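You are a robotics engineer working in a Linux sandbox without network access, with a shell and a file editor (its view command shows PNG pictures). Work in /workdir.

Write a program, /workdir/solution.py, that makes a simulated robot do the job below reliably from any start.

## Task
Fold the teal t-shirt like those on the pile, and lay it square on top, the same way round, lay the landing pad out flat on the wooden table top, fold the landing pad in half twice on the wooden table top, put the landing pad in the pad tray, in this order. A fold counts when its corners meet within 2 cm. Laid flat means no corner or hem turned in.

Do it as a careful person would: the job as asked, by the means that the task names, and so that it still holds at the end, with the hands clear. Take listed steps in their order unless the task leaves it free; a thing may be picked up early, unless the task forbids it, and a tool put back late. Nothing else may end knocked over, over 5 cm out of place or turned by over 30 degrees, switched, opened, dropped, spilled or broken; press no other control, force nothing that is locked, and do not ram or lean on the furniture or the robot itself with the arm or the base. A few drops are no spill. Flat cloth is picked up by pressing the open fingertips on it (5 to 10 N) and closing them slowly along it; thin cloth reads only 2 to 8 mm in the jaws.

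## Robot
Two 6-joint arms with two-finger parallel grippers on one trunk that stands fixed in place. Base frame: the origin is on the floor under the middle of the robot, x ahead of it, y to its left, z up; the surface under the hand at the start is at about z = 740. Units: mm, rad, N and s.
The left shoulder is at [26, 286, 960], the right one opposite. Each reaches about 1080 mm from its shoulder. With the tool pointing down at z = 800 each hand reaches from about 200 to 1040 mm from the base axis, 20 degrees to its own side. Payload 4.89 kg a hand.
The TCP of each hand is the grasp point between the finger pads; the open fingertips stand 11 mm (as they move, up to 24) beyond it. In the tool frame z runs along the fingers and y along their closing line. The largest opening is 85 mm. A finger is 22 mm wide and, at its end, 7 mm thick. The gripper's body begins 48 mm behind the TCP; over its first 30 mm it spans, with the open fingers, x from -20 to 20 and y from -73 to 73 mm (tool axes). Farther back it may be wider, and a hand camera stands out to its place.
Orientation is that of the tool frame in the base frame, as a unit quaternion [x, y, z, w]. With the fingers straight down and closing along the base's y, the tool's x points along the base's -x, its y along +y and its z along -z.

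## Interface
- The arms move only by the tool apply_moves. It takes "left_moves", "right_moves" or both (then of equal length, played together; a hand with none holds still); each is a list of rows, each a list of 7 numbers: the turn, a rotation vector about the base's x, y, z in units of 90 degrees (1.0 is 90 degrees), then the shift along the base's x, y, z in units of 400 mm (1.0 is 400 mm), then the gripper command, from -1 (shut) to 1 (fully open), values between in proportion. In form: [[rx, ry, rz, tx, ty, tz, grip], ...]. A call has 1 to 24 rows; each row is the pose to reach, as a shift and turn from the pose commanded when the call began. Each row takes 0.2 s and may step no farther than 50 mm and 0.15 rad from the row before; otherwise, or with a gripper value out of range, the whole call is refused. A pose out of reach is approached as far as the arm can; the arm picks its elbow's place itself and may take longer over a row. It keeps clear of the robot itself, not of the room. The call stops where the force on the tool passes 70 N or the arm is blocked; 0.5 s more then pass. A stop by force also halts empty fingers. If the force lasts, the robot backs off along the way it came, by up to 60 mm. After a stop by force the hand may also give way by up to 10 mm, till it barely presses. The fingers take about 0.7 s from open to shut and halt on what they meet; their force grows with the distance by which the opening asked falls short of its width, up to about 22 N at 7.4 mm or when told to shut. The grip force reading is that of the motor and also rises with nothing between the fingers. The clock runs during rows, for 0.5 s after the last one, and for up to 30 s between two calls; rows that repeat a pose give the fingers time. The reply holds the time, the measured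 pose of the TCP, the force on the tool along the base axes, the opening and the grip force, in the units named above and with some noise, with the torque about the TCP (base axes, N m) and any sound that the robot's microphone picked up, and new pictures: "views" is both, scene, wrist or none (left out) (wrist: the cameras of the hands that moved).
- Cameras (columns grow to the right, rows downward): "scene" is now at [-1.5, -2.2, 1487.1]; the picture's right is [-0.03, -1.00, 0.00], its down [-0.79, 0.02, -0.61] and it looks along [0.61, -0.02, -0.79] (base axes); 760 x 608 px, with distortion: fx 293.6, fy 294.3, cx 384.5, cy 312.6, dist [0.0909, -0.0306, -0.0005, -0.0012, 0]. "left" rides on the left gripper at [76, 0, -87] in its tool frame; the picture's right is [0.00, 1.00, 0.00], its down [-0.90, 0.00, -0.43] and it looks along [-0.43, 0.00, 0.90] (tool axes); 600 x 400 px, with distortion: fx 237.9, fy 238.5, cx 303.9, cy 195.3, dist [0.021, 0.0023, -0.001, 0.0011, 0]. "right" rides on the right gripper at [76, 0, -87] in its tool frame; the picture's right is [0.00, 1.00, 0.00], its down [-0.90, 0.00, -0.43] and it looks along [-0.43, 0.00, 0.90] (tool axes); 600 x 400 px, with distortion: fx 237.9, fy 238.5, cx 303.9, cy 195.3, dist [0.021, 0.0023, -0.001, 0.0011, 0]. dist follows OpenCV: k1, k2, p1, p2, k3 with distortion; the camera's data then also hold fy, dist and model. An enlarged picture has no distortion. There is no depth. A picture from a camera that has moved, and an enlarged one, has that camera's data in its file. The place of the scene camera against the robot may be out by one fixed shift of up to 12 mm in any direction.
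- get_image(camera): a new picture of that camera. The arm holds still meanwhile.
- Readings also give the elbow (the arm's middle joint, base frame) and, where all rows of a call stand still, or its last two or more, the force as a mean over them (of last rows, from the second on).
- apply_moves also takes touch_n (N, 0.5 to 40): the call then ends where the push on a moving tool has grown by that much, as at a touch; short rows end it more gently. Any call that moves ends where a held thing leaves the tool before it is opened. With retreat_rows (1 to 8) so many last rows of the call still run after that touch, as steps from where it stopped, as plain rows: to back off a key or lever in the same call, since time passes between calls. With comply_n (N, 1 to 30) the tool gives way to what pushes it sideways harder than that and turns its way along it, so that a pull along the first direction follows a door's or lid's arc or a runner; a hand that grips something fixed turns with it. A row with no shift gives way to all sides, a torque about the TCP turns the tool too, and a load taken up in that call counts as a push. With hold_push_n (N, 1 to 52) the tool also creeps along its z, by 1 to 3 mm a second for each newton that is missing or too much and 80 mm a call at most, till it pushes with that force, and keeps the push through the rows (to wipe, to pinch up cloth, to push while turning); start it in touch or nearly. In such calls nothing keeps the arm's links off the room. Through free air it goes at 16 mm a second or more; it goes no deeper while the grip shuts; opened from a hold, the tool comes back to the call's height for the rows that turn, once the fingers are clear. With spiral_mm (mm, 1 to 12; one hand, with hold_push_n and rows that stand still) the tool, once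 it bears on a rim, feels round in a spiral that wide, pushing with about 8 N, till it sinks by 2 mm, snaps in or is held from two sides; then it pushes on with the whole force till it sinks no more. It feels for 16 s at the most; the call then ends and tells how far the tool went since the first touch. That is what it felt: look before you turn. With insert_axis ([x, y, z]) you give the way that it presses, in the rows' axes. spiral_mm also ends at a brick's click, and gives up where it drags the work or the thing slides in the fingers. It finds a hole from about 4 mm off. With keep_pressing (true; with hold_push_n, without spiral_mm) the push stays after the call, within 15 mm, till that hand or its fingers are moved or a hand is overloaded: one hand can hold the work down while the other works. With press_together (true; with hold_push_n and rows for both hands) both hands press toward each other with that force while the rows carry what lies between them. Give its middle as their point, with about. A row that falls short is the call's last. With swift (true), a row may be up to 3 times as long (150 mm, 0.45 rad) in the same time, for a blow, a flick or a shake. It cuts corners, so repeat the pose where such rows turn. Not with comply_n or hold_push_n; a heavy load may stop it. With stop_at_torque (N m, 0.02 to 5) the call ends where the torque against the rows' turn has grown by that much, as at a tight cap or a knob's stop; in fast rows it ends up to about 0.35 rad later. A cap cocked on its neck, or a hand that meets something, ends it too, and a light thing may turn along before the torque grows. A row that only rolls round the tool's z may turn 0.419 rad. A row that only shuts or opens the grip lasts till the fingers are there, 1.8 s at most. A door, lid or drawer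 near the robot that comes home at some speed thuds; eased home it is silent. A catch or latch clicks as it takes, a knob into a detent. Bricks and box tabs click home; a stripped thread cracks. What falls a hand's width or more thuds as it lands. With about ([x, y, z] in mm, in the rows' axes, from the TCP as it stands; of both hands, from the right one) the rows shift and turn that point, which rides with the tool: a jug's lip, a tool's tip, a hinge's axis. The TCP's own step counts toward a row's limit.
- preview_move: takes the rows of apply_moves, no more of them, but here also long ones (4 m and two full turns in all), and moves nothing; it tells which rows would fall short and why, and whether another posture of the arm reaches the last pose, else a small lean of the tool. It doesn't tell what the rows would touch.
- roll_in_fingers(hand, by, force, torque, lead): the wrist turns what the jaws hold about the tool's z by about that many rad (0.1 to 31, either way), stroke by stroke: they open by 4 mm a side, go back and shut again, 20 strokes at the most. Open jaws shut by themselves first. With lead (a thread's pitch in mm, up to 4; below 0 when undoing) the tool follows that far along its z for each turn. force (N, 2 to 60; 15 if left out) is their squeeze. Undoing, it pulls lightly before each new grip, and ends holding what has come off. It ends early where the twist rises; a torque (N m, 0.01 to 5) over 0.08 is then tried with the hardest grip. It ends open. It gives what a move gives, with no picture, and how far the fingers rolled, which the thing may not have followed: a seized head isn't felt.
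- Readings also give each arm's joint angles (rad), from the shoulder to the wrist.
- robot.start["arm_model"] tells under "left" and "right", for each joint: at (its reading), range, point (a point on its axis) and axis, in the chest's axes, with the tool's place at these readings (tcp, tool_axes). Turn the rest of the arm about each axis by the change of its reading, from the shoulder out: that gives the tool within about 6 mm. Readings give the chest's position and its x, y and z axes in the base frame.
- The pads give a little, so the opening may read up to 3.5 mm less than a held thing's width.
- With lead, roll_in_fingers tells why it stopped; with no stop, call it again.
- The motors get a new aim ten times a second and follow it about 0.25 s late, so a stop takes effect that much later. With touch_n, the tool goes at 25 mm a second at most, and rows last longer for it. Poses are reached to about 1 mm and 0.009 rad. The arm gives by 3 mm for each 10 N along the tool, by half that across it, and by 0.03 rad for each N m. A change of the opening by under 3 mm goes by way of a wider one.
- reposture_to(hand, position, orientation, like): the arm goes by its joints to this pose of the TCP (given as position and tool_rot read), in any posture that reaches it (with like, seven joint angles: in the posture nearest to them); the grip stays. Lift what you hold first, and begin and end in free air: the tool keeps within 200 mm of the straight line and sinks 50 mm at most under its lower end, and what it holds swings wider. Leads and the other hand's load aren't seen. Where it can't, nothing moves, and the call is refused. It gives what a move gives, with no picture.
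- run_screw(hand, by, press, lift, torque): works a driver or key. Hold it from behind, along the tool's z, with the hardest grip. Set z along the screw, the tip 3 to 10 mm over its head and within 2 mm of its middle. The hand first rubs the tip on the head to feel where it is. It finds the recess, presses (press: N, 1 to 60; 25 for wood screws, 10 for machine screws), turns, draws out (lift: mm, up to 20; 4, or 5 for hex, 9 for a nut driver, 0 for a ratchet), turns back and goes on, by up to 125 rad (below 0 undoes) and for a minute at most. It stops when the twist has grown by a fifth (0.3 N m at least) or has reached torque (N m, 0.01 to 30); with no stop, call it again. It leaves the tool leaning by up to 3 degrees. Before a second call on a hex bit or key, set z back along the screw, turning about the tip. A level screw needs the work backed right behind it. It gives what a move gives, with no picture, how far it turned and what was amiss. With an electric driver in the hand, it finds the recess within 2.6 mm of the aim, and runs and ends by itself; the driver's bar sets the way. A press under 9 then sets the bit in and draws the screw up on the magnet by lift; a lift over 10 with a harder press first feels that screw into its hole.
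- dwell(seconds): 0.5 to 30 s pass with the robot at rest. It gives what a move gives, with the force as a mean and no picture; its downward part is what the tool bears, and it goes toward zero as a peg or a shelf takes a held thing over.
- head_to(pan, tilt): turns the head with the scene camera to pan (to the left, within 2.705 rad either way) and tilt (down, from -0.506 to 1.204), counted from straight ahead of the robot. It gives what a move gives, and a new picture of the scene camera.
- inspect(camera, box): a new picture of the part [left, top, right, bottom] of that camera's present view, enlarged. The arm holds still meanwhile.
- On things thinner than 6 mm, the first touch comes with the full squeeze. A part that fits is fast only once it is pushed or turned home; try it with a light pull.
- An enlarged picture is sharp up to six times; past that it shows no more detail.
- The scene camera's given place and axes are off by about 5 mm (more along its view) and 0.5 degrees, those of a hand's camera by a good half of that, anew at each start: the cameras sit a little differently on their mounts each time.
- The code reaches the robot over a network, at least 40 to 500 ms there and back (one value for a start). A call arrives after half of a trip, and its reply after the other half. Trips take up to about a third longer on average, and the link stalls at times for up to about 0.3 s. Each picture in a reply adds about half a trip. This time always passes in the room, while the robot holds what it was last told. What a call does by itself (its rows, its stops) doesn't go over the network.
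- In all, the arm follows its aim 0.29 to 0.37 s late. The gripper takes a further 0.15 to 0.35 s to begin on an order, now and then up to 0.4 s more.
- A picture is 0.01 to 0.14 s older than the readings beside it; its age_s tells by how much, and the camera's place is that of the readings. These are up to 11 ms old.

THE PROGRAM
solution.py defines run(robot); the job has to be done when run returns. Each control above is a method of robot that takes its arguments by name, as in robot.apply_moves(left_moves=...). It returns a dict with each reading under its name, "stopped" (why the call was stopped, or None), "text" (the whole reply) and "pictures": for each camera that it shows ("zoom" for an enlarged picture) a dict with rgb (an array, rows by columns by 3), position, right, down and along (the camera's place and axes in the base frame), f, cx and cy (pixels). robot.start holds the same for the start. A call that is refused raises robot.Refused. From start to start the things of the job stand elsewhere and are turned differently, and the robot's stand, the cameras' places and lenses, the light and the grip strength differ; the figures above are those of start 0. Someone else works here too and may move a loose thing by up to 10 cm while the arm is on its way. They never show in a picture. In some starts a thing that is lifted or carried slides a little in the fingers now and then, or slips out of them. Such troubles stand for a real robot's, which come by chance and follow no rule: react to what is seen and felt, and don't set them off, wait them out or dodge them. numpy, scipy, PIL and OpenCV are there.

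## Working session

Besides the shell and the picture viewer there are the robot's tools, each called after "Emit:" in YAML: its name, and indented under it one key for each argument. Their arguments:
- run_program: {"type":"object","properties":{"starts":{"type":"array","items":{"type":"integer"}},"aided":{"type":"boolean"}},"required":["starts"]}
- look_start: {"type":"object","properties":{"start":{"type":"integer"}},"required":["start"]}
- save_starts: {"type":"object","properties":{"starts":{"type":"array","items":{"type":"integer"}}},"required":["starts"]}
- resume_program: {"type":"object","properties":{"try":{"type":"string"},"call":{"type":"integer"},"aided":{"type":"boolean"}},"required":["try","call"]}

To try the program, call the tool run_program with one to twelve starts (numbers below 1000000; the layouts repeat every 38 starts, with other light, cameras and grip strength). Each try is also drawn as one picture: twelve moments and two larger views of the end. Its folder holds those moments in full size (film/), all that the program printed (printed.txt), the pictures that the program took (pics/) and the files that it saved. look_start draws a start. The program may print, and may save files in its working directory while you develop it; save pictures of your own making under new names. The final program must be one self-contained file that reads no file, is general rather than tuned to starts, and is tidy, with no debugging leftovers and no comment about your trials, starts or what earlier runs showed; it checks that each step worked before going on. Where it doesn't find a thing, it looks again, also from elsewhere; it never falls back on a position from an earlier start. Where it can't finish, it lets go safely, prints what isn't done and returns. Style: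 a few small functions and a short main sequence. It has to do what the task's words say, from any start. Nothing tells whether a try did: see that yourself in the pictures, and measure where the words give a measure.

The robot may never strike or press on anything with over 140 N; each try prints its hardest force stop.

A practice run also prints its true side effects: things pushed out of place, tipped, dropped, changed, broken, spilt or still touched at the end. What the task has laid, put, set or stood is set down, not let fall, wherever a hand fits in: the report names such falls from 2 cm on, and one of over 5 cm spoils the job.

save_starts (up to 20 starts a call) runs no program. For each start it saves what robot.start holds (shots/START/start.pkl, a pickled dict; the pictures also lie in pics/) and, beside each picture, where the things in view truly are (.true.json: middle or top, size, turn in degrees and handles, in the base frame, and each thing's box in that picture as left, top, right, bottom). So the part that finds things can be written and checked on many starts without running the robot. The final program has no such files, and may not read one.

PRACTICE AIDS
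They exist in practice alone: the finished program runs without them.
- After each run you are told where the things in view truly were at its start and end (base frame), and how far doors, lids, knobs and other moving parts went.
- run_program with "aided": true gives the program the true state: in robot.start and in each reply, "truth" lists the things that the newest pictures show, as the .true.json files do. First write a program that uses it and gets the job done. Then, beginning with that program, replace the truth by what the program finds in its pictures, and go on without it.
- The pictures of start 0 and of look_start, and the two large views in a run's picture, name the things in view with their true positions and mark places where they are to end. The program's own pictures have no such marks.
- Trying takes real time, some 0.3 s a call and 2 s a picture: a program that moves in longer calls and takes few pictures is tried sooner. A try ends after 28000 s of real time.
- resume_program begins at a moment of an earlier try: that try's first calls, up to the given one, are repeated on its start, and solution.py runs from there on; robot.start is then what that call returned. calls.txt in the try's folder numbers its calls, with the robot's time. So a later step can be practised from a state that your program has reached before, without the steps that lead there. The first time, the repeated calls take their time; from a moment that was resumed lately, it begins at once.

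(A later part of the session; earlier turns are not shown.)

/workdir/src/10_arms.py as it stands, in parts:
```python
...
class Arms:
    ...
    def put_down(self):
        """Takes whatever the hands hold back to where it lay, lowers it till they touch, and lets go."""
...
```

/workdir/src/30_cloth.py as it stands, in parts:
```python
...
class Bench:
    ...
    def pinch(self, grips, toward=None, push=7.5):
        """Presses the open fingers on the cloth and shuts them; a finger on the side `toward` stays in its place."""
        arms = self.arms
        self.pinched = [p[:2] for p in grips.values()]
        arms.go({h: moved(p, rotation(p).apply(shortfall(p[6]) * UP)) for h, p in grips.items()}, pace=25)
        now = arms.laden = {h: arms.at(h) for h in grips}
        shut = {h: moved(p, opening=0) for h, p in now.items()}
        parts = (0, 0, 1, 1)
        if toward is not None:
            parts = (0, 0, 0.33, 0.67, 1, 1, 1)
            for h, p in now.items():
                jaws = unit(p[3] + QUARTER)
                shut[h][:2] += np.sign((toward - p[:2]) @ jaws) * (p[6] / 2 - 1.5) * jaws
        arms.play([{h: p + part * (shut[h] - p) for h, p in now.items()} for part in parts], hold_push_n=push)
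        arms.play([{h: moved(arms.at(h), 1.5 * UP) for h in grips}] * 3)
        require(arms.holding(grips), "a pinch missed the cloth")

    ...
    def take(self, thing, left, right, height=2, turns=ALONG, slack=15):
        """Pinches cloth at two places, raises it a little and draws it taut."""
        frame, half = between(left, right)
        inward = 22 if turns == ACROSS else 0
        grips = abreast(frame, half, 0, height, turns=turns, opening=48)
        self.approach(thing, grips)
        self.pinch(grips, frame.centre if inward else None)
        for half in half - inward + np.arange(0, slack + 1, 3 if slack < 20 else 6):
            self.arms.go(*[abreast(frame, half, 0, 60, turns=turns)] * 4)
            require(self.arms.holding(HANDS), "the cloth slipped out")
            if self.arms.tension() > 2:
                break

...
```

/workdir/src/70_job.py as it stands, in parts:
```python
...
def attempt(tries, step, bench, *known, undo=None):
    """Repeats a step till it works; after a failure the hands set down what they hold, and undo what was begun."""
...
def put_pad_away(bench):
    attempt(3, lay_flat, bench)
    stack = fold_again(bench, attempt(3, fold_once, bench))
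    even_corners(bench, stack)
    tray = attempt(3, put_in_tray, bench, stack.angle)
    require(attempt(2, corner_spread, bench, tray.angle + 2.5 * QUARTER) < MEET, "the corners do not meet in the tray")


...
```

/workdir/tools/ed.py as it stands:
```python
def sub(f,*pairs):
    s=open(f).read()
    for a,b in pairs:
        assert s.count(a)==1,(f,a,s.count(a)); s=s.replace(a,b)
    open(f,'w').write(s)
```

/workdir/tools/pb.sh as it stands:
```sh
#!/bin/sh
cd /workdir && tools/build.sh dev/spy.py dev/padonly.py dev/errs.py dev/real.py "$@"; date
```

Emit:
run_program:
  starts: [76,78,79,80,83,84,85,86,88,89,92,117]
  aided: true

```text
start 76: the program ran to its end; ended at 280 s after 148 calls; force stops 5, the hardest at 70 N; side effects: none; picture: runs/069_start76/film.png
truly, at the start (base frame, mm): teal t-shirt middle [606.0, -300.0, 742.0], its own corners (two of the hem, then the upper outer ends) [[375.0, -133.0, 742.0], [375.0, -466.0, 742.0], [721.0, -552.0, 743.0], [721.0, -47.0, 743.0]], the middle of its top edge [809.0, -300.0, 742.0], 100% lying open; landing pad middle [520.0, 118.0, 741.0], its own corners [[302.0, 285.0, 731.0], [355.0, -93.0, 741.0], [729.0, -44.0, 744.0], [675.0, 334.0, 741.0]], 100% lying open; wooden table top top [705.0, -300.0, 740.0], turned -90.0 degrees; pad tray top [910.0, 336.0, 744.0], turned -171.0 degrees
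truly, at the end (base frame, mm): teal t-shirt middle [548.0, -928.0, 778.0], its own corners (two of the hem, then the upper outer ends) [[471.0, -900.0, 742.0], [475.0, -985.0, 742.0], [539.0, -989.0, 741.0], [537.0, -892.0, 741.0]], the middle of its top edge [667.0, -931.0, 749.0], 18% lying open; landing pad middle [471.0, -26.0, 738.0], its own corners [[324.0, 205.0, 741.0], [321.0, -159.0, 662.0], [610.0, -247.0, 741.0], [682.0, 125.0, 741.0]], 93% lying open; wooden table top top [705.0, -300.0, 740.0], turned -90.0 degrees; pad tray top [910.0, 336.0, 744.0], turned -171.0 degrees

start 78: the program ran to its end; ended at 331 s after 146 calls; force stops 6, the hardest at 70 N; side effects: landing pad is still touched; picture: runs/069_start78/film.png
truly, at the start (base frame, mm): teal t-shirt middle [506.0, -150.0, 742.0], its own corners (two of the hem, then the upper outer ends) [[275.0, 17.0, 742.0], [275.0, -317.0, 742.0], [621.0, -402.0, 743.0], [621.0, 102.0, 743.0]], the middle of its top edge [709.0, -150.0, 742.0], 100% lying open; landing pad middle [399.0, 246.0, 740.0], its own corners [[210.0, 445.0, 731.0], [207.0, 63.0, 728.0], [581.0, 54.0, 747.0], [586.0, 435.0, 741.0]], 100% lying open; wooden table top top [605.0, -150.0, 740.0], turned -90.0 degrees; pad tray top [803.0, 288.0, 744.0], turned -163.0 degrees; pad tray middle [803.0, 288.0, 757.0], turned -163.0 degrees; folded teal t-shirt middle [445.0, -555.0, 771.0], turned -89.0 degrees; folded teal t-shirt middle [455.0, -551.0, 750.0], turned -91.0 degrees
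truly, at the end (base frame, mm): teal t-shirt middle [445.0, -774.0, 775.0], its own corners (two of the hem, then the upper outer ends) [[372.0, -762.0, 742.0], [367.0, -861.0, 742.0], [443.0, -837.0, 741.0], [441.0, -731.0, 741.0]], the middle of its top edge [473.0, -829.0, 742.0], 18% lying open; landing pad middle [503.0, -90.0, 742.0], its own corners [[353.0, 131.0, 741.0], [299.0, -248.0, 745.0], [659.0, -301.0, 741.0], [704.0, 76.0, 741.0]], 99% lying open; wooden table top top [605.0, -150.0, 740.0], turned -90.0 degrees; pad tray top [803.0, 288.0, 744.0], turned -163.0 degrees; folded teal t-shirt middle [455.0, -551.0, 750.0], turned -91.0 degrees; folded teal t-shirt middle [445.0, -555.0, 771.0], turned -89.0 degrees

start 79: the program ran to its end; ended at 299 s after 148 calls; force stops 8, the hardest at 70 N; side effects: none; picture: runs/069_start79/film.png
truly, at the start (base frame, mm): teal t-shirt middle [606.0, -150.0, 742.0], its own corners (two of the hem, then the upper outer ends) [[375.0, 17.0, 742.0], [375.0, -316.0, 742.0], [721.0, -402.0, 743.0], [721.0, 102.0, 743.0]], the middle of its top edge [809.0, -150.0, 742.0], 100% lying open; landing pad middle [483.0, 261.0, 739.0], its own corners [[313.0, 435.0, 686.0], [313.0, 56.0, 731.0], [686.0, 92.0, 748.0], [644.0, 471.0, 741.0]], 100% lying open; wooden table top top [705.0, -150.0, 740.0], turned -90.0 degrees; pad tray top [868.0, 253.0, 744.0], turned 1.0 degrees; pad tray middle [868.0, 253.0, 757.0], turned 1.0 degrees; folded teal t-shirt middle [545.0, -555.0, 771.0], turned -89.0 degrees; folded teal t-shirt middle [555.0, -551.0, 750.0], turned -91.0 degrees
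truly, at the end (base frame, mm): teal t-shirt middle [542.0, -777.0, 777.0], its own corners (two of the hem, then the upper outer ends) [[466.0, -766.0, 742.0], [454.0, -851.0, 742.0], [564.0, -871.0, 741.0], [536.0, -753.0, 741.0]], the middle of its top edge [563.0, -741.0, 747.0], 20% lying open; landing pad middle [471.0, -83.0, 738.0], its own corners [[317.0, 140.0, 737.0], [323.0, -219.0, 666.0], [609.0, -298.0, 741.0], [683.0, 72.0, 741.0]], 93% lying open; wooden table top top [705.0, -150.0, 740.0], turned -90.0 degrees; pad tray top [868.0, 253.0, 744.0], turned 1.0 degrees; folded teal t-shirt middle [555.0, -551.0, 750.0], turned -91.0 degrees; folded teal t-shirt middle [545.0, -555.0, 771.0], turned -89.0 degrees

start 80: the program ran to its end; ended at 286 s after 147 calls; force stops 6, the hardest at 70 N; side effects: none; picture: runs/069_start80/film.png
truly, at the start (base frame, mm): teal t-shirt middle [606.0, -300.0, 742.0], its own corners (two of the hem, then the upper outer ends) [[375.0, -133.0, 742.0], [375.0, -466.0, 742.0], [721.0, -552.0, 743.0], [721.0, -47.0, 742.0]], the middle of its top edge [809.0, -300.0, 742.0], 100% lying open; landing pad middle [531.0, 105.0, 741.0], its own corners [[324.0, 289.0, 741.0], [350.0, -92.0, 741.0], [727.0, -72.0, 746.0], [702.0, 308.0, 741.0]], 100% lying open; wooden table top top [705.0, -300.0, 740.0], turned -90.0 degrees; pad tray top [895.0, 173.0, 744.0], turned -64.0 degrees; pad tray middle [895.0, 173.0, 757.0], turned -64.0 degrees; folded teal t-shirt middle [545.0, -704.0, 771.0], turned -89.0 degrees; folded teal t-shirt middle [555.0, -700.0, 750.0], turned -91.0 degrees
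truly, at the end (base frame, mm): teal t-shirt middle [539.0, -941.0, 778.0], its own corners (two of the hem, then the upper outer ends) [[513.0, -881.0, 741.0], [470.0, -1009.0, 742.0], [561.0, -1033.0, 741.0], [525.0, -922.0, 741.0]], the middle of its top edge [574.0, -952.0, 742.0], 17% lying open; landing pad middle [504.0, -143.0, 742.0], its own corners [[317.0, 52.0, 741.0], [316.0, -322.0, 746.0], [689.0, -333.0, 741.0], [682.0, 46.0, 741.0]], 100% lying open; wooden table top top [705.0, -300.0, 740.0], turned -90.0 degrees; pad tray top [895.0, 173.0, 744.0], turned -64.0 degrees; folded teal t-shirt middle [555.0, -700.0, 750.0], turned -91.0 degrees; folded teal t-shirt middle [545.0, -704.0, 771.0], turned -89.0 degrees

start 83: the program ran to its end; ended at 327 s after 164 calls; force stops 9, the hardest at 70 N; side effects: none; picture: runs/069_start83/film.png
truly, at the start (base frame, mm): teal t-shirt middle [556.0, -200.0, 742.0], its own corners (two of the hem, then the upper outer ends) [[325.0, -33.0, 742.0], [325.0, -366.0, 742.0], [671.0, -452.0, 743.0], [671.0, 52.0, 743.0]], the middle of its top edge [759.0, -200.0, 742.0], 100% lying open; landing pad middle [432.0, 218.0, 739.0], its own corners [[259.0, 431.0, 727.0], [267.0, 52.0, 686.0], [598.0, 13.0, 749.0], [631.0, 393.0, 741.0]], 99% lying open; wooden table top top [655.0, -200.0, 740.0], turned -90.0 degrees; pad tray top [787.0, 396.0, 744.0], turned 6.0 degrees; pad tray middle [787.0, 396.0, 757.0], turned 6.0 degrees
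truly, at the end (base frame, mm): teal t-shirt middle [496.0, -823.0, 777.0], its own corners (two of the hem, then the upper outer ends) [[428.0, -818.0, 741.0], [412.0, -905.0, 742.0], [502.0, -888.0, 741.0], [492.0, -783.0, 741.0]], the middle of its top edge [534.0, -811.0, 750.0], 20% lying open; landing pad middle [361.0, -17.0, 719.0], its own corners [[281.0, 164.0, 616.0], [273.0, -183.0, 605.0], [510.0, -213.0, 741.0], [527.0, 165.0, 741.0]], 71% lying open; wooden table top top [655.0, -200.0, 740.0], turned -90.0 degrees; pad tray top [789.0, 397.0, 744.0], turned 6.0 degrees

start 84: the program ran to its end; ended at 326 s after 164 calls; force stops 6, the hardest at 70 N; side effects: none; picture: runs/069_start84/film.png
truly, at the start (base frame, mm): teal t-shirt middle [506.0, -250.0, 742.0], its own corners (two of the hem, then the upper outer ends) [[275.0, -83.0, 742.0], [275.0, -416.0, 742.0], [621.0, -502.0, 743.0], [621.0, 2.0, 743.0]], the middle of its top edge [709.0, -250.0, 742.0], 100% lying open; landing pad middle [379.0, 159.0, 738.0], its own corners [[212.0, 336.0, 685.0], [209.0, -44.0, 726.0], [580.0, -13.0, 748.0], [543.0, 367.0, 741.0]], 98% lying open; wooden table top top [605.0, -250.0, 740.0], turned -90.0 degrees; pad tray top [732.0, 375.0, 744.0], turned -18.0 degrees; pad tray middle [732.0, 375.0, 757.0], turned -18.0 degrees
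truly, at the end (base frame, mm): teal t-shirt middle [446.0, -875.0, 775.0], its own corners (two of the hem, then the upper outer ends) [[393.0, -870.0, 742.0], [359.0, -930.0, 742.0], [438.0, -942.0, 741.0], [429.0, -815.0, 741.0]], the middle of its top edge [513.0, -886.0, 742.0], 20% lying open; landing pad middle [508.0, -36.0, 741.0], its own corners [[329.0, 165.0, 741.0], [310.0, -208.0, 742.0], [679.0, -234.0, 741.0], [696.0, 144.0, 742.0]], 100% lying open; wooden table top top [605.0, -250.0, 740.0], turned -90.0 degrees; pad tray top [732.0, 375.0, 744.0], turned -18.0 degrees

start 85: the program ran to its end; ended at 315 s after 164 calls; force stops 7, the hardest at 70 N; side effects: none; picture: runs/069_start85/film.png
truly, at the start (base frame, mm): teal t-shirt middle [556.0, -200.0, 742.0], its own corners (two of the hem, then the upper outer ends) [[325.0, -33.0, 742.0], [325.0, -367.0, 742.0], [671.0, -452.0, 743.0], [671.0, 52.0, 743.0]], the middle of its top edge [759.0, -200.0, 742.0], 100% lying open; landing pad middle [457.0, 218.0, 740.0], its own corners [[319.0, 458.0, 741.0], [259.0, 90.0, 690.0], [587.0, -12.0, 747.0], [684.0, 356.0, 741.0]], 100% lying open; wooden table top top [655.0, -200.0, 740.0], turned -90.0 degrees; pad tray top [830.0, 377.0, 744.0], turned 174.0 degrees; pad tray middle [830.0, 377.0, 757.0], turned 174.0 degrees
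truly, at the end (base frame, mm): teal t-shirt middle [496.0, -821.0, 777.0], its own corners (two of the hem, then the upper outer ends) [[439.0, -820.0, 741.0], [442.0, -879.0, 742.0], [510.0, -902.0, 741.0], [473.0, -793.0, 741.0]], the middle of its top edge [559.0, -871.0, 742.0], 19% lying open; landing pad middle [490.0, -5.0, 742.0], its own corners [[343.0, 219.0, 741.0], [275.0, -153.0, 740.0], [635.0, -220.0, 741.0], [698.0, 152.0, 741.0]], 100% lying open; wooden table top top [655.0, -200.0, 740.0], turned -90.0 degrees; pad tray top [831.0, 377.0, 744.0], turned 174.0 degrees

start 86: the program ran to its end; ended at 273 s after 147 calls; force stops 7, the hardest at 70 N; side effects: none; picture: runs/069_start86/film.png
truly, at the start (base frame, mm): teal t-shirt middle [606.0, -100.0, 742.0], its own corners (two of the hem, then the upper outer ends) [[375.0, 67.0, 742.0], [375.0, -266.0, 742.0], [721.0, -352.0, 743.0], [721.0, 152.0, 743.0]], the middle of its top edge [809.0, -100.0, 742.0], 100% lying open; landing pad middle [505.0, 331.0, 741.0], its own corners [[309.0, 525.0, 733.0], [315.0, 143.0, 738.0], [692.0, 144.0, 749.0], [686.0, 526.0, 741.0]], 100% lying open; wooden table top top [705.0, -100.0, 740.0], turned -90.0 degrees; pad tray top [856.0, 327.0, 744.0], turned -1.0 degrees; folded teal t-shirt middle [545.0, -505.0, 771.0], turned -89.0 degrees; folded teal t-shirt middle [555.0, -501.0, 750.0], turned -91.0 degrees; pad tray middle [856.0, 327.0, 757.0], turned -1.0 degrees
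truly, at the end (base frame, mm): teal t-shirt middle [542.0, -725.0, 776.0], its own corners (two of the hem, then the upper outer ends) [[471.0, -682.0, 742.0], [488.0, -787.0, 742.0], [534.0, -805.0, 741.0], [544.0, -688.0, 741.0]], the middle of its top edge [594.0, -663.0, 743.0], 20% lying open; landing pad middle [526.0, -25.0, 742.0], its own corners [[391.0, 205.0, 744.0], [311.0, -164.0, 741.0], [665.0, -247.0, 741.0], [739.0, 125.0, 741.0]], 98% lying open; wooden table top top [705.0, -100.0, 740.0], turned -90.0 degrees; pad tray top [856.0, 327.0, 744.0], turned -1.0 degrees; folded teal t-shirt middle [555.0, -501.0, 750.0], turned -91.0 degrees; folded teal t-shirt middle [545.0, -505.0, 771.0], turned -89.0 degrees

start 88: the program ran to its end; ended at 297 s after 156 calls; force stops 1, the hardest at 70 N; side effects: none; picture: runs/069_start88/film.png
truly, at the start (base frame, mm): teal t-shirt middle [656.0, -200.0, 742.0], its own corners (two of the hem, then the upper outer ends) [[425.0, -33.0, 742.0], [425.0, -367.0, 742.0], [771.0, -452.0, 743.0], [771.0, 52.0, 743.0]], the middle of its top edge [859.0, -200.0, 742.0], 100% lying open; landing pad middle [559.0, 209.0, 741.0], its own corners [[356.0, 395.0, 732.0], [376.0, 14.0, 741.0], [754.0, 30.0, 752.0], [732.0, 410.0, 741.0]], 100% lying open; wooden table top top [755.0, -200.0, 740.0], turned -90.0 degrees; pad tray top [894.0, 444.0, 744.0], turned -5.0 degrees; pad tray middle [894.0, 444.0, 757.0], turned -5.0 degrees; folded teal t-shirt middle [595.0, -605.0, 771.0], turned -89.0 degrees; folded teal t-shirt middle [605.0, -601.0, 750.0], turned -91.0 degrees
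truly, at the end (base frame, mm): teal t-shirt middle [599.0, -836.0, 776.0], its own corners (two of the hem, then the upper outer ends) [[528.0, -804.0, 742.0], [534.0, -852.0, 742.0], [627.0, -926.0, 741.0], [589.0, -784.0, 741.0]], the middle of its top edge [614.0, -771.0, 742.0], 19% lying open; landing pad middle [569.0, -26.0, 742.0], its own corners [[414.0, 190.0, 741.0], [369.0, -185.0, 744.0], [730.0, -234.0, 741.0], [765.0, 144.0, 743.0]], 98% lying open; wooden table top top [755.0, -200.0, 740.0], turned -90.0 degrees; pad tray top [894.0, 444.0, 744.0], turned -5.0 degrees

start 89: the program ran to its end; ended at 296 s after 148 calls; force stops 1, the hardest at 70 N; side effects: none; picture: runs/069_start89/film.png
truly, at the start (base frame, mm): teal t-shirt middle [656.0, -150.0, 742.0], its own corners (two of the hem, then the upper outer ends) [[425.0, 17.0, 742.0], [425.0, -316.0, 742.0], [771.0, -402.0, 743.0], [771.0, 102.0, 743.0]], the middle of its top edge [859.0, -150.0, 742.0], 100% lying open; landing pad middle [537.0, 264.0, 739.0], its own corners [[363.0, 434.0, 687.0], [367.0, 57.0, 738.0], [742.0, 98.0, 748.0], [695.0, 477.0, 741.0]], 100% lying open; wooden table top top [755.0, -150.0, 740.0], turned -90.0 degrees; pad tray top [918.0, 357.0, 744.0], turned -106.0 degrees; folded teal t-shirt middle [595.0, -555.0, 771.0], turned -89.0 degrees; folded teal t-shirt middle [605.0, -551.0, 750.0], turned -91.0 degrees
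truly, at the end (base frame, mm): teal t-shirt middle [601.0, -789.0, 773.0], its own corners (two of the hem, then the upper outer ends) [[545.0, -757.0, 742.0], [511.0, -819.0, 742.0], [611.0, -837.0, 741.0], [582.0, -736.0, 741.0]], the middle of its top edge [615.0, -718.0, 748.0], 19% lying open; landing pad middle [550.0, -14.0, 741.0], its own corners [[382.0, 198.0, 741.0], [356.0, -179.0, 718.0], [711.0, -219.0, 741.0], [749.0, 159.0, 741.0]], 100% lying open; wooden table top top [755.0, -150.0, 740.0], turned -90.0 degrees; pad tray top [918.0, 357.0, 744.0], turned -106.0 degrees

start 92: the program ran to its end; ended at 286 s after 156 calls; force stops 6, the hardest at 70 N; side effects: none; picture: runs/069_start92/film.png
truly, at the start (base frame, mm): teal t-shirt middle [606.0, -200.0, 742.0], its own corners (two of the hem, then the upper outer ends) [[375.0, -33.0, 742.0], [375.0, -366.0, 742.0], [721.0, -452.0, 743.0], [721.0, 52.0, 743.0]], the middle of its top edge [809.0, -200.0, 742.0], 100% lying open; landing pad middle [511.0, 218.0, 741.0], its own corners [[309.0, 405.0, 733.0], [327.0, 24.0, 741.0], [705.0, 38.0, 751.0], [685.0, 418.0, 741.0]], 100% lying open; wooden table top top [705.0, -200.0, 740.0], turned -90.0 degrees; pad tray top [870.0, 402.0, 744.0], turned 13.0 degrees
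truly, at the end (base frame, mm): teal t-shirt middle [550.0, -832.0, 777.0], its own corners (two of the hem, then the upper outer ends) [[452.0, -838.0, 742.0], [481.0, -904.0, 742.0], [532.0, -895.0, 741.0], [532.0, -742.0, 741.0]], the middle of its top edge [588.0, -879.0, 742.0], 19% lying open; landing pad middle [395.0, -4.0, 708.0], its own corners [[326.0, 184.0, 587.0], [323.0, -178.0, 587.0], [543.0, -195.0, 741.0], [546.0, 184.0, 741.0]], 64% lying open; wooden table top top [705.0, -200.0, 740.0], turned -90.0 degrees; pad tray top [870.0, 402.0, 744.0], turned 13.0 degrees

start 117: the program ran to its end; ended at 269 s after 148 calls; force stops 6, the hardest at 70 N; side effects: none; picture: runs/069_start117/film.png
truly, at the start (base frame, mm): teal t-shirt middle [606.0, -150.0, 742.0], its own corners (two of the hem, then the upper outer ends) [[375.0, 17.0, 742.0], [375.0, -316.0, 742.0], [721.0, -402.0, 743.0], [721.0, 102.0, 743.0]], the middle of its top edge [809.0, -150.0, 742.0], 100% lying open; landing pad middle [483.0, 261.0, 739.0], its own corners [[313.0, 435.0, 686.0], [313.0, 56.0, 731.0], [686.0, 92.0, 748.0], [644.0, 471.0, 741.0]], 100% lying open; wooden table top top [705.0, -150.0, 740.0], turned -90.0 degrees; pad tray top [868.0, 253.0, 744.0], turned 1.0 degrees; pad tray middle [868.0, 253.0, 757.0], turned 1.0 degrees; folded teal t-shirt middle [545.0, -555.0, 771.0], turned -89.0 degrees; folded teal t-shirt middle [555.0, -551.0, 750.0], turned -91.0 degrees
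truly, at the end (base frame, mm): teal t-shirt middle [548.0, -771.0, 774.0], its own corners (two of the hem, then the upper outer ends) [[472.0, -750.0, 742.0], [463.0, -845.0, 742.0], [548.0, -834.0, 741.0], [546.0, -737.0, 741.0]], the middle of its top edge [587.0, -840.0, 745.0], 19% lying open; landing pad middle [495.0, -76.0, 740.0], its own corners [[352.0, 149.0, 741.0], [325.0, -212.0, 686.0], [632.0, -300.0, 741.0], [712.0, 72.0, 741.0]], 98% lying open; wooden table top top [705.0, -150.0, 740.0], turned -90.0 degrees; pad tray top [868.0, 253.0, 744.0], turned 1.0 degrees; folded teal t-shirt middle [555.0, -551.0, 750.0], turned -91.0 degrees; folded teal t-shirt middle [545.0, -555.0, 771.0], turned -89.0 degrees
```

```bash
cd /workdir; for w in base slow push5 lift; do echo -n "$w: "; grep -h "^STEP m $w" runs/069_*/log.txt | awk '{n++; if($4=="S")a++; if($5=="S")b++; split(substr($6,2),o,","); if(o[1]<0.8||o[2]<0.8)m++} END{print n, "stop1",a+0,"stop2",b+0,"miss",m+0}'; done; grep -h "^STEP m" runs/069_start{80,84,88}/log.txt | cut -c8- | tr '\n' ';'; echo; grep -h -A1 "hold.*o[5-9]\.[0-9] g" runs/069_start{80,84}/log.txt | grep -v TRUE | head -20
```

```text
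base: 36 stop1 21 stop2 3 miss 0
slow: 36 stop1 7 stop2 3 miss 0
push5: 36 stop1 4 stop2 2 miss 1
lift: 36 stop1 25 stop2 2 miss 1
lift S 6 o2.6,2.8 T11;base S 1 o2.6,2.5 T1;slow S 0 o2.8,2.8 T4;push5 58 20 o2.8,2.8 T-0;lift 60 5 o2.3,1.9 T0;base S 1 o3.0,2.8 T4;slow 4 3 o2.9,2.9 T2;push5 11 3 o2.6,2.7 T2;lift S 4 o2.4,2.6 T6;base S 1 o2.6,2.8 T3;slow 5 0 o2.9,2.9 T2;push5 3 11 o3.4,2.8 T4;slow 10 2 o3.0,2.7 T4;push5 7 12 o3.0,2.8 T2;lift 18 S o2.5,2.1 T3;base S 1 o2.7,2.8 T3;slow 3 45 o2.9,2.3 T2;push5 5 26 o2.9,2.7 T3;lift S 4 o2.5,2.5 T7;base S 0 o3.1,2.4 T0;slow 55 2 o3.7,2.6 T-0;push5 20 6 o4.2,3.2 T3;lift S 2 o3.3,2.4 T3;base S 1 o3.2,2.7 T1;base 12 9 o2.6,3.3 T8;slow 13 2 o3.1,2.8 T1;push5 18 6 o3.0,3.4 T5;lift 10 6 o2.2,2.9 T8;base 21 9 o2.8,2.6 T3;slow 30 77 o3.2,2.7 T3;push5 23 6 o3.0,3.2 T4;lift 8 18 o2.4,2.3 T4;base 24 42 o2.6,2.4 T3;slow 36 S o3.4,2.8 T3;push5 6 2 o2.7,2.7 T4;lift 11 10 o2.8,2.6 T6;
   hold #19 t=37 w=167 l [687,249,766] F[0,-3,12] o3.9 g7 r [704,-19,766] F[-1,2,8] o5.0 g5
--
   hold #42 t=88 w=292 l [433,-58,766] F[0,-2,4] o8.1 g2 r [481,-332,766] F[0,1,1] o7.6 g1
--
   hold #78 t=157 w=459 l [396,-41,766] F[2,0,10] o7.7 g3 r [446,-304,765] F[-18,-3,58] o7.1 g1
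--
   hold #114 t=224 w=631 l [365,-21,766] F[-2,-3,4] o5.8 g1 r [393,-294,767] F[1,1,2] o3.1 g5
--
   hold #77 t=159 w=429 l [420,113,766] F[-3,2,18] o6.0 g4 r [413,-161,766] F[1,1,6] o8.2 g4
--
   hold #113 t=228 w=595 l [401,118,766] F[-1,0,3] o7.1 g1 r [382,-157,766] F[0,0,1] o5.8 g1
--
   hold #140 t=280 w=728 l [369,83,766] F[-1,0,9] o7.5 g13 r [357,-158,766] F[-4,0,20] o3.0 g4
--
   hold #149 t=298 w=767 l [360,96,766] F[-1,0,0] o4.7 g1 r [348,-158,766] F[-1,0,2] o5.6 g0
```

```bash
cd /workdir
python3 - <<'E'
exec(open('tools/ed.py').read())
sub('src/30_cloth.py',
 ("parts = (0, 0, 0.33, 0.67, 1, 1, 1)", "parts = (0, 0, 0.3, 0.55, 0.75, 0.85, 0.92, 1)"),
 ("self.pinch(grips, frame.centre if inward else None)", "self.pinch(grips, *((frame.centre, 5.3) if inward else ())))".replace("())))","()))")))
E
grep -n "self.pinch" src/30_cloth.py
cat > dev/x.py <<'E'

STARTS = [83, 78, 77, 80, 91, 114, 104, 140, 89, 84, 98, 117]
VAR = STARTS.index(K); BUDGET = 900

def trial(bench):
    for go in range(2):
        try:
            if go: attempt(3, shake_out, bench)
            put_pad_away(bench)
        except Failed as e:
            print("VAR", e); bench.arms.put_down()
        if K in (77, 91, 104): break
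E
tools/pb.sh dev/x.py
```

```text
38:        self.table, self.seen, self.seen_at, self.pinched = None, {}, {}, []
63:        self.pinched = [p[:2] for p in grips.values()]
99:        self.pinch(grips, *((frame.centre, 5.3) if inward else ()))
121:        self.pinched = [p[:2] for p in rest[-1].values()]
1130 solution.py
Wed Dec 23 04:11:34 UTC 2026
```

Emit:
run_program:
  starts: [83,78,77,80,91,114,104,140,89,84,98,117]
  aided: true

```text
start 83: the program ran to its end; ended at 905 s after 444 calls; force stops 1, the hardest at 78 N; side effects: pad tray was pushed out of place; landing pad is still touched; picture: runs/070_start83/film.png
truly, at the start (base frame, mm): teal t-shirt middle [556.0, -200.0, 742.0], its own corners (two of the hem, then the upper outer ends) [[325.0, -33.0, 742.0], [325.0, -366.0, 742.0], [671.0, -452.0, 743.0], [671.0, 52.0, 743.0]], the middle of its top edge [759.0, -200.0, 742.0], 100% lying open; landing pad middle [432.0, 218.0, 739.0], its own corners [[259.0, 431.0, 727.0], [267.0, 52.0, 686.0], [598.0, 13.0, 749.0], [631.0, 393.0, 741.0]], 99% lying open; wooden table top top [655.0, -200.0, 740.0], turned -90.0 degrees; pad tray top [787.0, 396.0, 744.0], turned 6.0 degrees; pad tray middle [787.0, 396.0, 757.0], turned 6.0 degrees
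truly, at the end (base frame, mm): teal t-shirt middle [496.0, -828.0, 776.0], its own corners (two of the hem, then the upper outer ends) [[408.0, -767.0, 742.0], [435.0, -858.0, 742.0], [493.0, -877.0, 741.0], [494.0, -777.0, 741.0]], the middle of its top edge [527.0, -821.0, 745.0], 19% lying open; landing pad middle [808.0, -200.0, 1060.0], its own corners [[772.0, -354.0, 1182.0], [798.0, -373.0, 885.0], [772.0, -60.0, 884.0], [774.0, -69.0, 1177.0]], 15% lying open; wooden table top top [655.0, -200.0, 740.0], turned -90.0 degrees; pad tray top [673.0, 198.0, 744.0], turned 8.0 degrees

start 78: the program ran to its end; ended at 905 s after 403 calls; force stops 0; side effects: landing pad is still touched; picture: runs/070_start78/film.png
truly, at the start (base frame, mm): teal t-shirt middle [506.0, -150.0, 742.0], its own corners (two of the hem, then the upper outer ends) [[275.0, 17.0, 742.0], [275.0, -317.0, 742.0], [621.0, -402.0, 743.0], [621.0, 102.0, 743.0]], the middle of its top edge [709.0, -150.0, 742.0], 100% lying open; landing pad middle [399.0, 246.0, 740.0], its own corners [[210.0, 445.0, 731.0], [207.0, 63.0, 728.0], [581.0, 54.0, 747.0], [586.0, 435.0, 741.0]], 100% lying open; wooden table top top [605.0, -150.0, 740.0], turned -90.0 degrees; pad tray top [803.0, 288.0, 744.0], turned -163.0 degrees; pad tray middle [803.0, 288.0, 757.0], turned -163.0 degrees; folded teal t-shirt middle [445.0, -555.0, 771.0], turned -89.0 degrees; folded teal t-shirt middle [455.0, -551.0, 750.0], turned -91.0 degrees
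truly, at the end (base frame, mm): teal t-shirt middle [452.0, -779.0, 776.0], its own corners (two of the hem, then the upper outer ends) [[383.0, -770.0, 742.0], [369.0, -851.0, 742.0], [442.0, -859.0, 741.0], [424.0, -730.0, 741.0]], the middle of its top edge [497.0, -834.0, 743.0], 19% lying open; landing pad middle [499.0, -120.0, 766.0], its own corners [[307.0, -301.0, 741.0], [644.0, -270.0, 814.0], [651.0, 24.0, 811.0], [371.0, 44.0, 741.0]], 82% lying open; wooden table top top [605.0, -150.0, 740.0], turned -90.0 degrees; pad tray top [803.0, 288.0, 744.0], turned -163.0 degrees; pad tray middle [803.0, 288.0, 757.0], turned -163.0 degrees; folded teal t-shirt middle [455.0, -551.0, 750.0], turned -91.0 degrees; folded teal t-shirt middle [445.0, -555.0, 771.0], turned -89.0 degrees

start 77: the program ran to its end; ended at 479 s after 225 calls; force stops 0; side effects: none; picture: runs/070_start77/film.png
truly, at the start (base frame, mm): teal t-shirt middle [456.0, -250.0, 742.0], its own corners (two of the hem, then the upper outer ends) [[225.0, -83.0, 742.0], [225.0, -416.0, 742.0], [571.0, -502.0, 743.0], [571.0, 2.0, 743.0]], the middle of its top edge [659.0, -250.0, 742.0], 100% lying open; landing pad middle [353.0, 119.0, 755.0], its own corners [[246.0, 233.0, 754.0], [243.0, 23.0, 741.0], [459.0, 27.0, 741.0], [457.0, 218.0, 741.0]], 35% lying open; wooden table top top [555.0, -250.0, 740.0], turned -90.0 degrees; pad tray top [665.0, 365.0, 744.0], turned -89.0 degrees; pad tray middle [665.0, 365.0, 757.0], turned -89.0 degrees
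truly, at the end (base frame, mm): teal t-shirt middle [384.0, -868.0, 772.0], its own corners (two of the hem, then the upper outer ends) [[346.0, -846.0, 741.0], [295.0, -917.0, 742.0], [379.0, -964.0, 741.0], [382.0, -882.0, 741.0]], the middle of its top edge [455.0, -876.0, 742.0], 20% lying open; landing pad middle [684.0, 363.0, 749.0], its own corners [[594.0, 274.0, 755.0], [607.0, 265.0, 745.0], [591.0, 272.0, 746.0], [607.0, 270.0, 750.0]], 26% lying open; wooden table top top [555.0, -250.0, 740.0], turned -90.0 degrees; pad tray top [665.0, 365.0, 744.0], turned -89.0 degrees; folded teal t-shirt middle [395.0, -655.0, 771.0], turned -89.0 degrees; folded teal t-shirt middle [405.0, -651.0, 750.0], turned -91.0 degrees; pad tray middle [665.0, 365.0, 757.0], turned -89.0 degrees

start 80: the program ran to its end; ended at 609 s after 297 calls; force stops 0; side effects: none; picture: runs/070_start80/film.png
truly, at the start (base frame, mm): teal t-shirt middle [606.0, -300.0, 742.0], its own corners (two of the hem, then the upper outer ends) [[375.0, -133.0, 742.0], [375.0, -466.0, 742.0], [721.0, -552.0, 743.0], [721.0, -47.0, 742.0]], the middle of its top edge [809.0, -300.0, 742.0], 100% lying open; landing pad middle [531.0, 105.0, 741.0], its own corners [[324.0, 289.0, 741.0], [350.0, -92.0, 741.0], [727.0, -72.0, 746.0], [702.0, 308.0, 741.0]], 100% lying open; wooden table top top [705.0, -300.0, 740.0], turned -90.0 degrees; pad tray top [895.0, 173.0, 744.0], turned -64.0 degrees; pad tray middle [895.0, 173.0, 757.0], turned -64.0 degrees; folded teal t-shirt middle [545.0, -704.0, 771.0], turned -89.0 degrees; folded teal t-shirt middle [555.0, -700.0, 750.0], turned -91.0 degrees
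truly, at the end (base frame, mm): teal t-shirt middle [542.0, -933.0, 777.0], its own corners (two of the hem, then the upper outer ends) [[468.0, -911.0, 741.0], [482.0, -1026.0, 742.0], [545.0, -1009.0, 741.0], [555.0, -881.0, 741.0]], the middle of its top edge [567.0, -980.0, 746.0], 18% lying open; landing pad middle [912.0, 171.0, 749.0], its own corners [[858.0, 51.0, 745.0], [861.0, 54.0, 748.0], [872.0, 52.0, 748.0], [883.0, 59.0, 750.0]], 27% lying open; wooden table top top [705.0, -300.0, 740.0], turned -90.0 degrees; pad tray top [895.0, 173.0, 744.0], turned -64.0 degrees; folded teal t-shirt middle [545.0, -704.0, 771.0], turned -89.0 degrees; folded teal t-shirt middle [555.0, -700.0, 750.0], turned -91.0 degrees

start 91: the program ran to its end; ended at 344 s after 147 calls; force stops 0; side effects: none; picture: runs/070_start91/film.png
truly, at the start (base frame, mm): teal t-shirt middle [506.0, -200.0, 742.0], its own corners (two of the hem, then the upper outer ends) [[275.0, -33.0, 742.0], [275.0, -366.0, 742.0], [621.0, -452.0, 743.0], [621.0, 52.0, 743.0]], the middle of its top edge [709.0, -200.0, 742.0], 100% lying open; landing pad middle [403.0, 169.0, 755.0], its own corners [[296.0, 283.0, 754.0], [293.0, 73.0, 741.0], [509.0, 77.0, 741.0], [507.0, 268.0, 741.0]], 35% lying open; wooden table top top [605.0, -200.0, 740.0], turned -90.0 degrees; pad tray top [763.0, 272.0, 744.0], turned -51.0 degrees; pad tray middle [763.0, 272.0, 757.0], turned -51.0 degrees
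truly, at the end (base frame, mm): teal t-shirt middle [434.0, -833.0, 773.0], its own corners (two of the hem, then the upper outer ends) [[391.0, -785.0, 742.0], [361.0, -863.0, 741.0], [465.0, -907.0, 741.0], [421.0, -772.0, 741.0]], the middle of its top edge [467.0, -797.0, 744.0], 18% lying open; landing pad middle [778.0, 279.0, 749.0], its own corners [[757.0, 160.0, 752.0], [759.0, 159.0, 745.0], [758.0, 152.0, 747.0], [745.0, 159.0, 748.0]], 27% lying open; wooden table top top [605.0, -200.0, 740.0], turned -90.0 degrees; pad tray top [763.0, 272.0, 744.0], turned -51.0 degrees; folded teal t-shirt middle [445.0, -605.0, 771.0], turned -89.0 degrees; folded teal t-shirt middle [455.0, -601.0, 750.0], turned -91.0 degrees

start 114: the program ran to its end; ended at 568 s after 252 calls; force stops 0; side effects: none; picture: runs/070_start114/film.png
truly, at the start (base frame, mm): teal t-shirt middle [606.0, -300.0, 742.0], its own corners (two of the hem, then the upper outer ends) [[375.0, -133.0, 742.0], [375.0, -466.0, 742.0], [721.0, -552.0, 743.0], [721.0, -47.0, 743.0]], the middle of its top edge [809.0, -300.0, 742.0], 100% lying open; landing pad middle [520.0, 118.0, 741.0], its own corners [[302.0, 285.0, 731.0], [355.0, -93.0, 741.0], [729.0, -44.0, 744.0], [675.0, 334.0, 741.0]], 100% lying open; wooden table top top [705.0, -300.0, 740.0], turned -90.0 degrees; pad tray top [910.0, 336.0, 744.0], turned -171.0 degrees; folded teal t-shirt middle [545.0, -704.0, 771.0], turned -89.0 degrees
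truly, at the end (base frame, mm): teal t-shirt middle [546.0, -916.0, 774.0], its own corners (two of the hem, then the upper outer ends) [[490.0, -923.0, 742.0], [462.0, -988.0, 742.0], [554.0, -1005.0, 741.0], [526.0, -887.0, 741.0]], the middle of its top edge [617.0, -847.0, 744.0], 21% lying open; landing pad middle [921.0, 332.0, 749.0], its own corners [[833.0, 230.0, 751.0], [856.0, 229.0, 747.0], [853.0, 231.0, 748.0], [842.0, 234.0, 745.0]], 27% lying open; wooden table top top [705.0, -300.0, 740.0], turned -90.0 degrees; pad tray top [910.0, 336.0, 744.0], turned -171.0 degrees; folded teal t-shirt middle [545.0, -704.0, 771.0], turned -89.0 degrees; folded teal t-shirt middle [555.0, -700.0, 750.0], turned -91.0 degrees

start 104: the program ran to its end; ended at 388 s after 180 calls; force stops 0; side effects: none; picture: runs/070_start104/film.png
truly, at the start (base frame, mm): teal t-shirt middle [606.0, -200.0, 742.0], its own corners (two of the hem, then the upper outer ends) [[375.0, -33.0, 742.0], [375.0, -366.0, 742.0], [721.0, -452.0, 743.0], [721.0, 52.0, 743.0]], the middle of its top edge [809.0, -200.0, 742.0], 100% lying open; landing pad middle [503.0, 169.0, 755.0], its own corners [[396.0, 283.0, 754.0], [393.0, 73.0, 741.0], [609.0, 77.0, 741.0], [607.0, 268.0, 741.0]], 35% lying open; wooden table top top [705.0, -200.0, 740.0], turned -90.0 degrees; pad tray top [810.0, 267.0, 744.0], turned -20.0 degrees; pad tray middle [810.0, 267.0, 757.0], turned -20.0 degrees
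truly, at the end (base frame, mm): teal t-shirt middle [548.0, -823.0, 775.0], its own corners (two of the hem, then the upper outer ends) [[499.0, -840.0, 742.0], [480.0, -910.0, 742.0], [537.0, -900.0, 741.0], [528.0, -779.0, 741.0]], the middle of its top edge [611.0, -774.0, 743.0], 21% lying open; landing pad middle [819.0, 264.0, 749.0], its own corners [[700.0, 210.0, 752.0], [706.0, 214.0, 745.0], [699.0, 222.0, 747.0], [705.0, 219.0, 748.0]], 27% lying open; wooden table top top [705.0, -200.0, 740.0], turned -90.0 degrees; pad tray top [810.0, 267.0, 744.0], turned -20.0 degrees; folded teal t-shirt middle [545.0, -605.0, 771.0], turned -89.0 degrees; folded teal t-shirt middle [555.0, -601.0, 750.0], turned -91.0 degrees

start 140: the program ran to its end; ended at 901 s after 495 calls; force stops 0; side effects: landing pad is still touched; picture: runs/070_start140/film.png
truly, at the start (base frame, mm): teal t-shirt middle [656.0, -150.0, 742.0], its own corners (two of the hem, then the upper outer ends) [[425.0, 17.0, 742.0], [425.0, -316.0, 742.0], [771.0, -402.0, 743.0], [771.0, 102.0, 743.0]], the middle of its top edge [859.0, -150.0, 742.0], 100% lying open; landing pad middle [526.0, 272.0, 737.0], its own corners [[388.0, 513.0, 741.0], [364.0, 145.0, 656.0], [652.0, 39.0, 741.0], [752.0, 408.0, 741.0]], 98% lying open; wooden table top top [755.0, -150.0, 740.0], turned -90.0 degrees; pad tray top [966.0, 351.0, 744.0], turned 84.0 degrees; pad tray middle [966.0, 351.0, 757.0], turned 84.0 degrees
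truly, at the end (base frame, mm): teal t-shirt middle [595.0, -777.0, 774.0], its own corners (two of the hem, then the upper outer ends) [[544.0, -793.0, 742.0], [505.0, -841.0, 741.0], [592.0, -855.0, 741.0], [585.0, -745.0, 741.0]], the middle of its top edge [626.0, -725.0, 741.0], 19% lying open; landing pad middle [650.0, -35.0, 743.0], its own corners [[470.0, -146.0, 741.0], [825.0, -218.0, 741.0], [830.0, 153.0, 746.0], [461.0, 96.0, 741.0]], 88% lying open; wooden table top top [755.0, -150.0, 740.0], turned -90.0 degrees; pad tray top [966.0, 351.0, 744.0], turned 84.0 degrees; folded teal t-shirt middle [605.0, -551.0, 750.0], turned -91.0 degrees; folded teal t-shirt middle [595.0, -555.0, 771.0], turned -89.0 degrees

start 89: the program ran to its end; ended at 901 s after 471 calls; force stops 0; side effects: none; picture: runs/070_start89/film.png
truly, at the start (base frame, mm): teal t-shirt middle [656.0, -150.0, 742.0], its own corners (two of the hem, then the upper outer ends) [[425.0, 17.0, 742.0], [425.0, -316.0, 742.0], [771.0, -402.0, 743.0], [771.0, 102.0, 743.0]], the middle of its top edge [859.0, -150.0, 742.0], 100% lying open; landing pad middle [537.0, 264.0, 739.0], its own corners [[363.0, 434.0, 687.0], [367.0, 57.0, 738.0], [742.0, 98.0, 748.0], [695.0, 477.0, 741.0]], 100% lying open; wooden table top top [755.0, -150.0, 740.0], turned -90.0 degrees; pad tray top [918.0, 357.0, 744.0], turned -106.0 degrees; folded teal t-shirt middle [595.0, -555.0, 771.0], turned -89.0 degrees; folded teal t-shirt middle [605.0, -551.0, 750.0], turned -91.0 degrees
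truly, at the end (base frame, mm): teal t-shirt middle [601.0, -783.0, 775.0], its own corners (two of the hem, then the upper outer ends) [[550.0, -756.0, 742.0], [494.0, -815.0, 742.0], [609.0, -858.0, 741.0], [590.0, -723.0, 741.0]], the middle of its top edge [621.0, -720.0, 742.0], 19% lying open; landing pad middle [654.0, -36.0, 741.0], its own corners [[464.0, -234.0, 741.0], [826.0, -213.0, 741.0], [840.0, 154.0, 741.0], [469.0, 132.0, 753.0]], 100% lying open; wooden table top top [755.0, -150.0, 740.0], turned -90.0 degrees; pad tray top [918.0, 357.0, 744.0], turned -105.0 degrees; folded teal t-shirt middle [595.0, -555.0, 771.0], turned -89.0 degrees; folded teal t-shirt middle [605.0, -551.0, 750.0], turned -91.0 degrees

start 84: the program ran to its end; ended at 662 s after 320 calls; force stops 0; side effects: none; picture: runs/070_start84/film.png
truly, at the start (base frame, mm): teal t-shirt middle [506.0, -250.0, 742.0], its own corners (two of the hem, then the upper outer ends) [[275.0, -83.0, 742.0], [275.0, -416.0, 742.0], [621.0, -502.0, 743.0], [621.0, 2.0, 743.0]], the middle of its top edge [709.0, -250.0, 742.0], 100% lying open; landing pad middle [379.0, 159.0, 738.0], its own corners [[212.0, 336.0, 685.0], [209.0, -44.0, 726.0], [580.0, -13.0, 748.0], [543.0, 367.0, 741.0]], 98% lying open; wooden table top top [605.0, -250.0, 740.0], turned -90.0 degrees; pad tray top [732.0, 375.0, 744.0], turned -18.0 degrees; pad tray middle [732.0, 375.0, 757.0], turned -18.0 degrees
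truly, at the end (base frame, mm): teal t-shirt middle [440.0, -852.0, 769.0], its own corners (two of the hem, then the upper outer ends) [[387.0, -911.0, 742.0], [346.0, -955.0, 742.0], [490.0, -968.0, 741.0], [439.0, -835.0, 741.0]], the middle of its top edge [497.0, -864.0, 742.0], 23% lying open; landing pad middle [741.0, 369.0, 750.0], its own corners [[632.0, 338.0, 745.0], [629.0, 305.0, 745.0], [628.0, 315.0, 751.0], [662.0, 342.0, 776.0]], 26% lying open; wooden table top top [605.0, -250.0, 740.0], turned -90.0 degrees; pad tray top [732.0, 375.0, 744.0], turned -18.0 degrees; folded teal t-shirt middle [445.0, -655.0, 771.0], turned -89.0 degrees; folded teal t-shirt middle [455.0, -651.0, 750.0], turned -91.0 degrees; pad tray middle [732.0, 375.0, 757.0], turned -18.0 degrees

start 98: the program ran to its end; ended at 609 s after 322 calls; force stops 0; side effects: none; picture: runs/070_start98/film.png
truly, at the start (base frame, mm): teal t-shirt middle [656.0, -250.0, 742.0], its own corners (two of the hem, then the upper outer ends) [[425.0, -83.0, 742.0], [425.0, -416.0, 742.0], [771.0, -502.0, 743.0], [771.0, 3.0, 743.0]], the middle of its top edge [859.0, -250.0, 742.0], 100% lying open; landing pad middle [545.0, 165.0, 739.0], its own corners [[396.0, 399.0, 741.0], [366.0, 26.0, 683.0], [683.0, -58.0, 753.0], [764.0, 313.0, 741.0]], 100% lying open; wooden table top top [755.0, -250.0, 740.0], turned -90.0 degrees; pad tray top [905.0, 350.0, 744.0], turned 34.0 degrees; pad tray middle [905.0, 350.0, 757.0], turned 34.0 degrees; folded teal t-shirt middle [595.0, -654.0, 771.0], turned -89.0 degrees; folded teal t-shirt middle [605.0, -650.0, 750.0], turned -91.0 degrees
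truly, at the end (base frame, mm): teal t-shirt middle [600.0, -899.0, 772.0], its own corners (two of the hem, then the upper outer ends) [[543.0, -852.0, 741.0], [518.0, -936.0, 742.0], [604.0, -961.0, 741.0], [594.0, -837.0, 741.0]], the middle of its top edge [624.0, -829.0, 750.0], 19% lying open; landing pad middle [924.0, 358.0, 749.0], its own corners [[868.0, 232.0, 748.0], [909.0, 240.0, 750.0], [911.0, 243.0, 752.0], [886.0, 235.0, 745.0]], 28% lying open; wooden table top top [755.0, -250.0, 740.0], turned -90.0 degrees; pad tray top [905.0, 350.0, 744.0], turned 34.0 degrees; folded teal t-shirt middle [595.0, -654.0, 771.0], turned -89.0 degrees; folded teal t-shirt middle [605.0, -650.0, 750.0], turned -91.0 degrees

start 117: the program ran to its end; ended at 901 s after 486 calls; force stops 0; side effects: landing pad is still touched; picture: runs/070_start117/film.png
truly, at the start (base frame, mm): teal t-shirt middle [606.0, -150.0, 742.0], its own corners (two of the hem, then the upper outer ends) [[375.0, 17.0, 742.0], [375.0, -316.0, 742.0], [721.0, -402.0, 743.0], [721.0, 102.0, 743.0]], the middle of its top edge [809.0, -150.0, 742.0], 100% lying open; landing pad middle [483.0, 261.0, 739.0], its own corners [[313.0, 435.0, 686.0], [313.0, 56.0, 731.0], [686.0, 92.0, 748.0], [644.0, 471.0, 741.0]], 100% lying open; wooden table top top [705.0, -150.0, 740.0], turned -90.0 degrees; pad tray top [868.0, 253.0, 744.0], turned 1.0 degrees; pad tray middle [868.0, 253.0, 757.0], turned 1.0 degrees; folded teal t-shirt middle [545.0, -555.0, 771.0], turned -89.0 degrees; folded teal t-shirt middle [555.0, -551.0, 750.0], turned -91.0 degrees
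truly, at the end (base frame, mm): teal t-shirt middle [550.0, -759.0, 770.0], its own corners (two of the hem, then the upper outer ends) [[484.0, -810.0, 742.0], [458.0, -847.0, 742.0], [544.0, -828.0, 741.0], [545.0, -712.0, 741.0]], the middle of its top edge [579.0, -823.0, 743.0], 20% lying open; landing pad middle [838.0, -130.0, 1066.0], its own corners [[802.0, 3.0, 1183.0], [811.0, -231.0, 1181.0], [847.0, -300.0, 882.0], [832.0, 49.0, 908.0]], 15% lying open; wooden table top top [705.0, -150.0, 740.0], turned -90.0 degrees; pad tray top [868.0, 253.0, 744.0], turned 0.0 degrees
```

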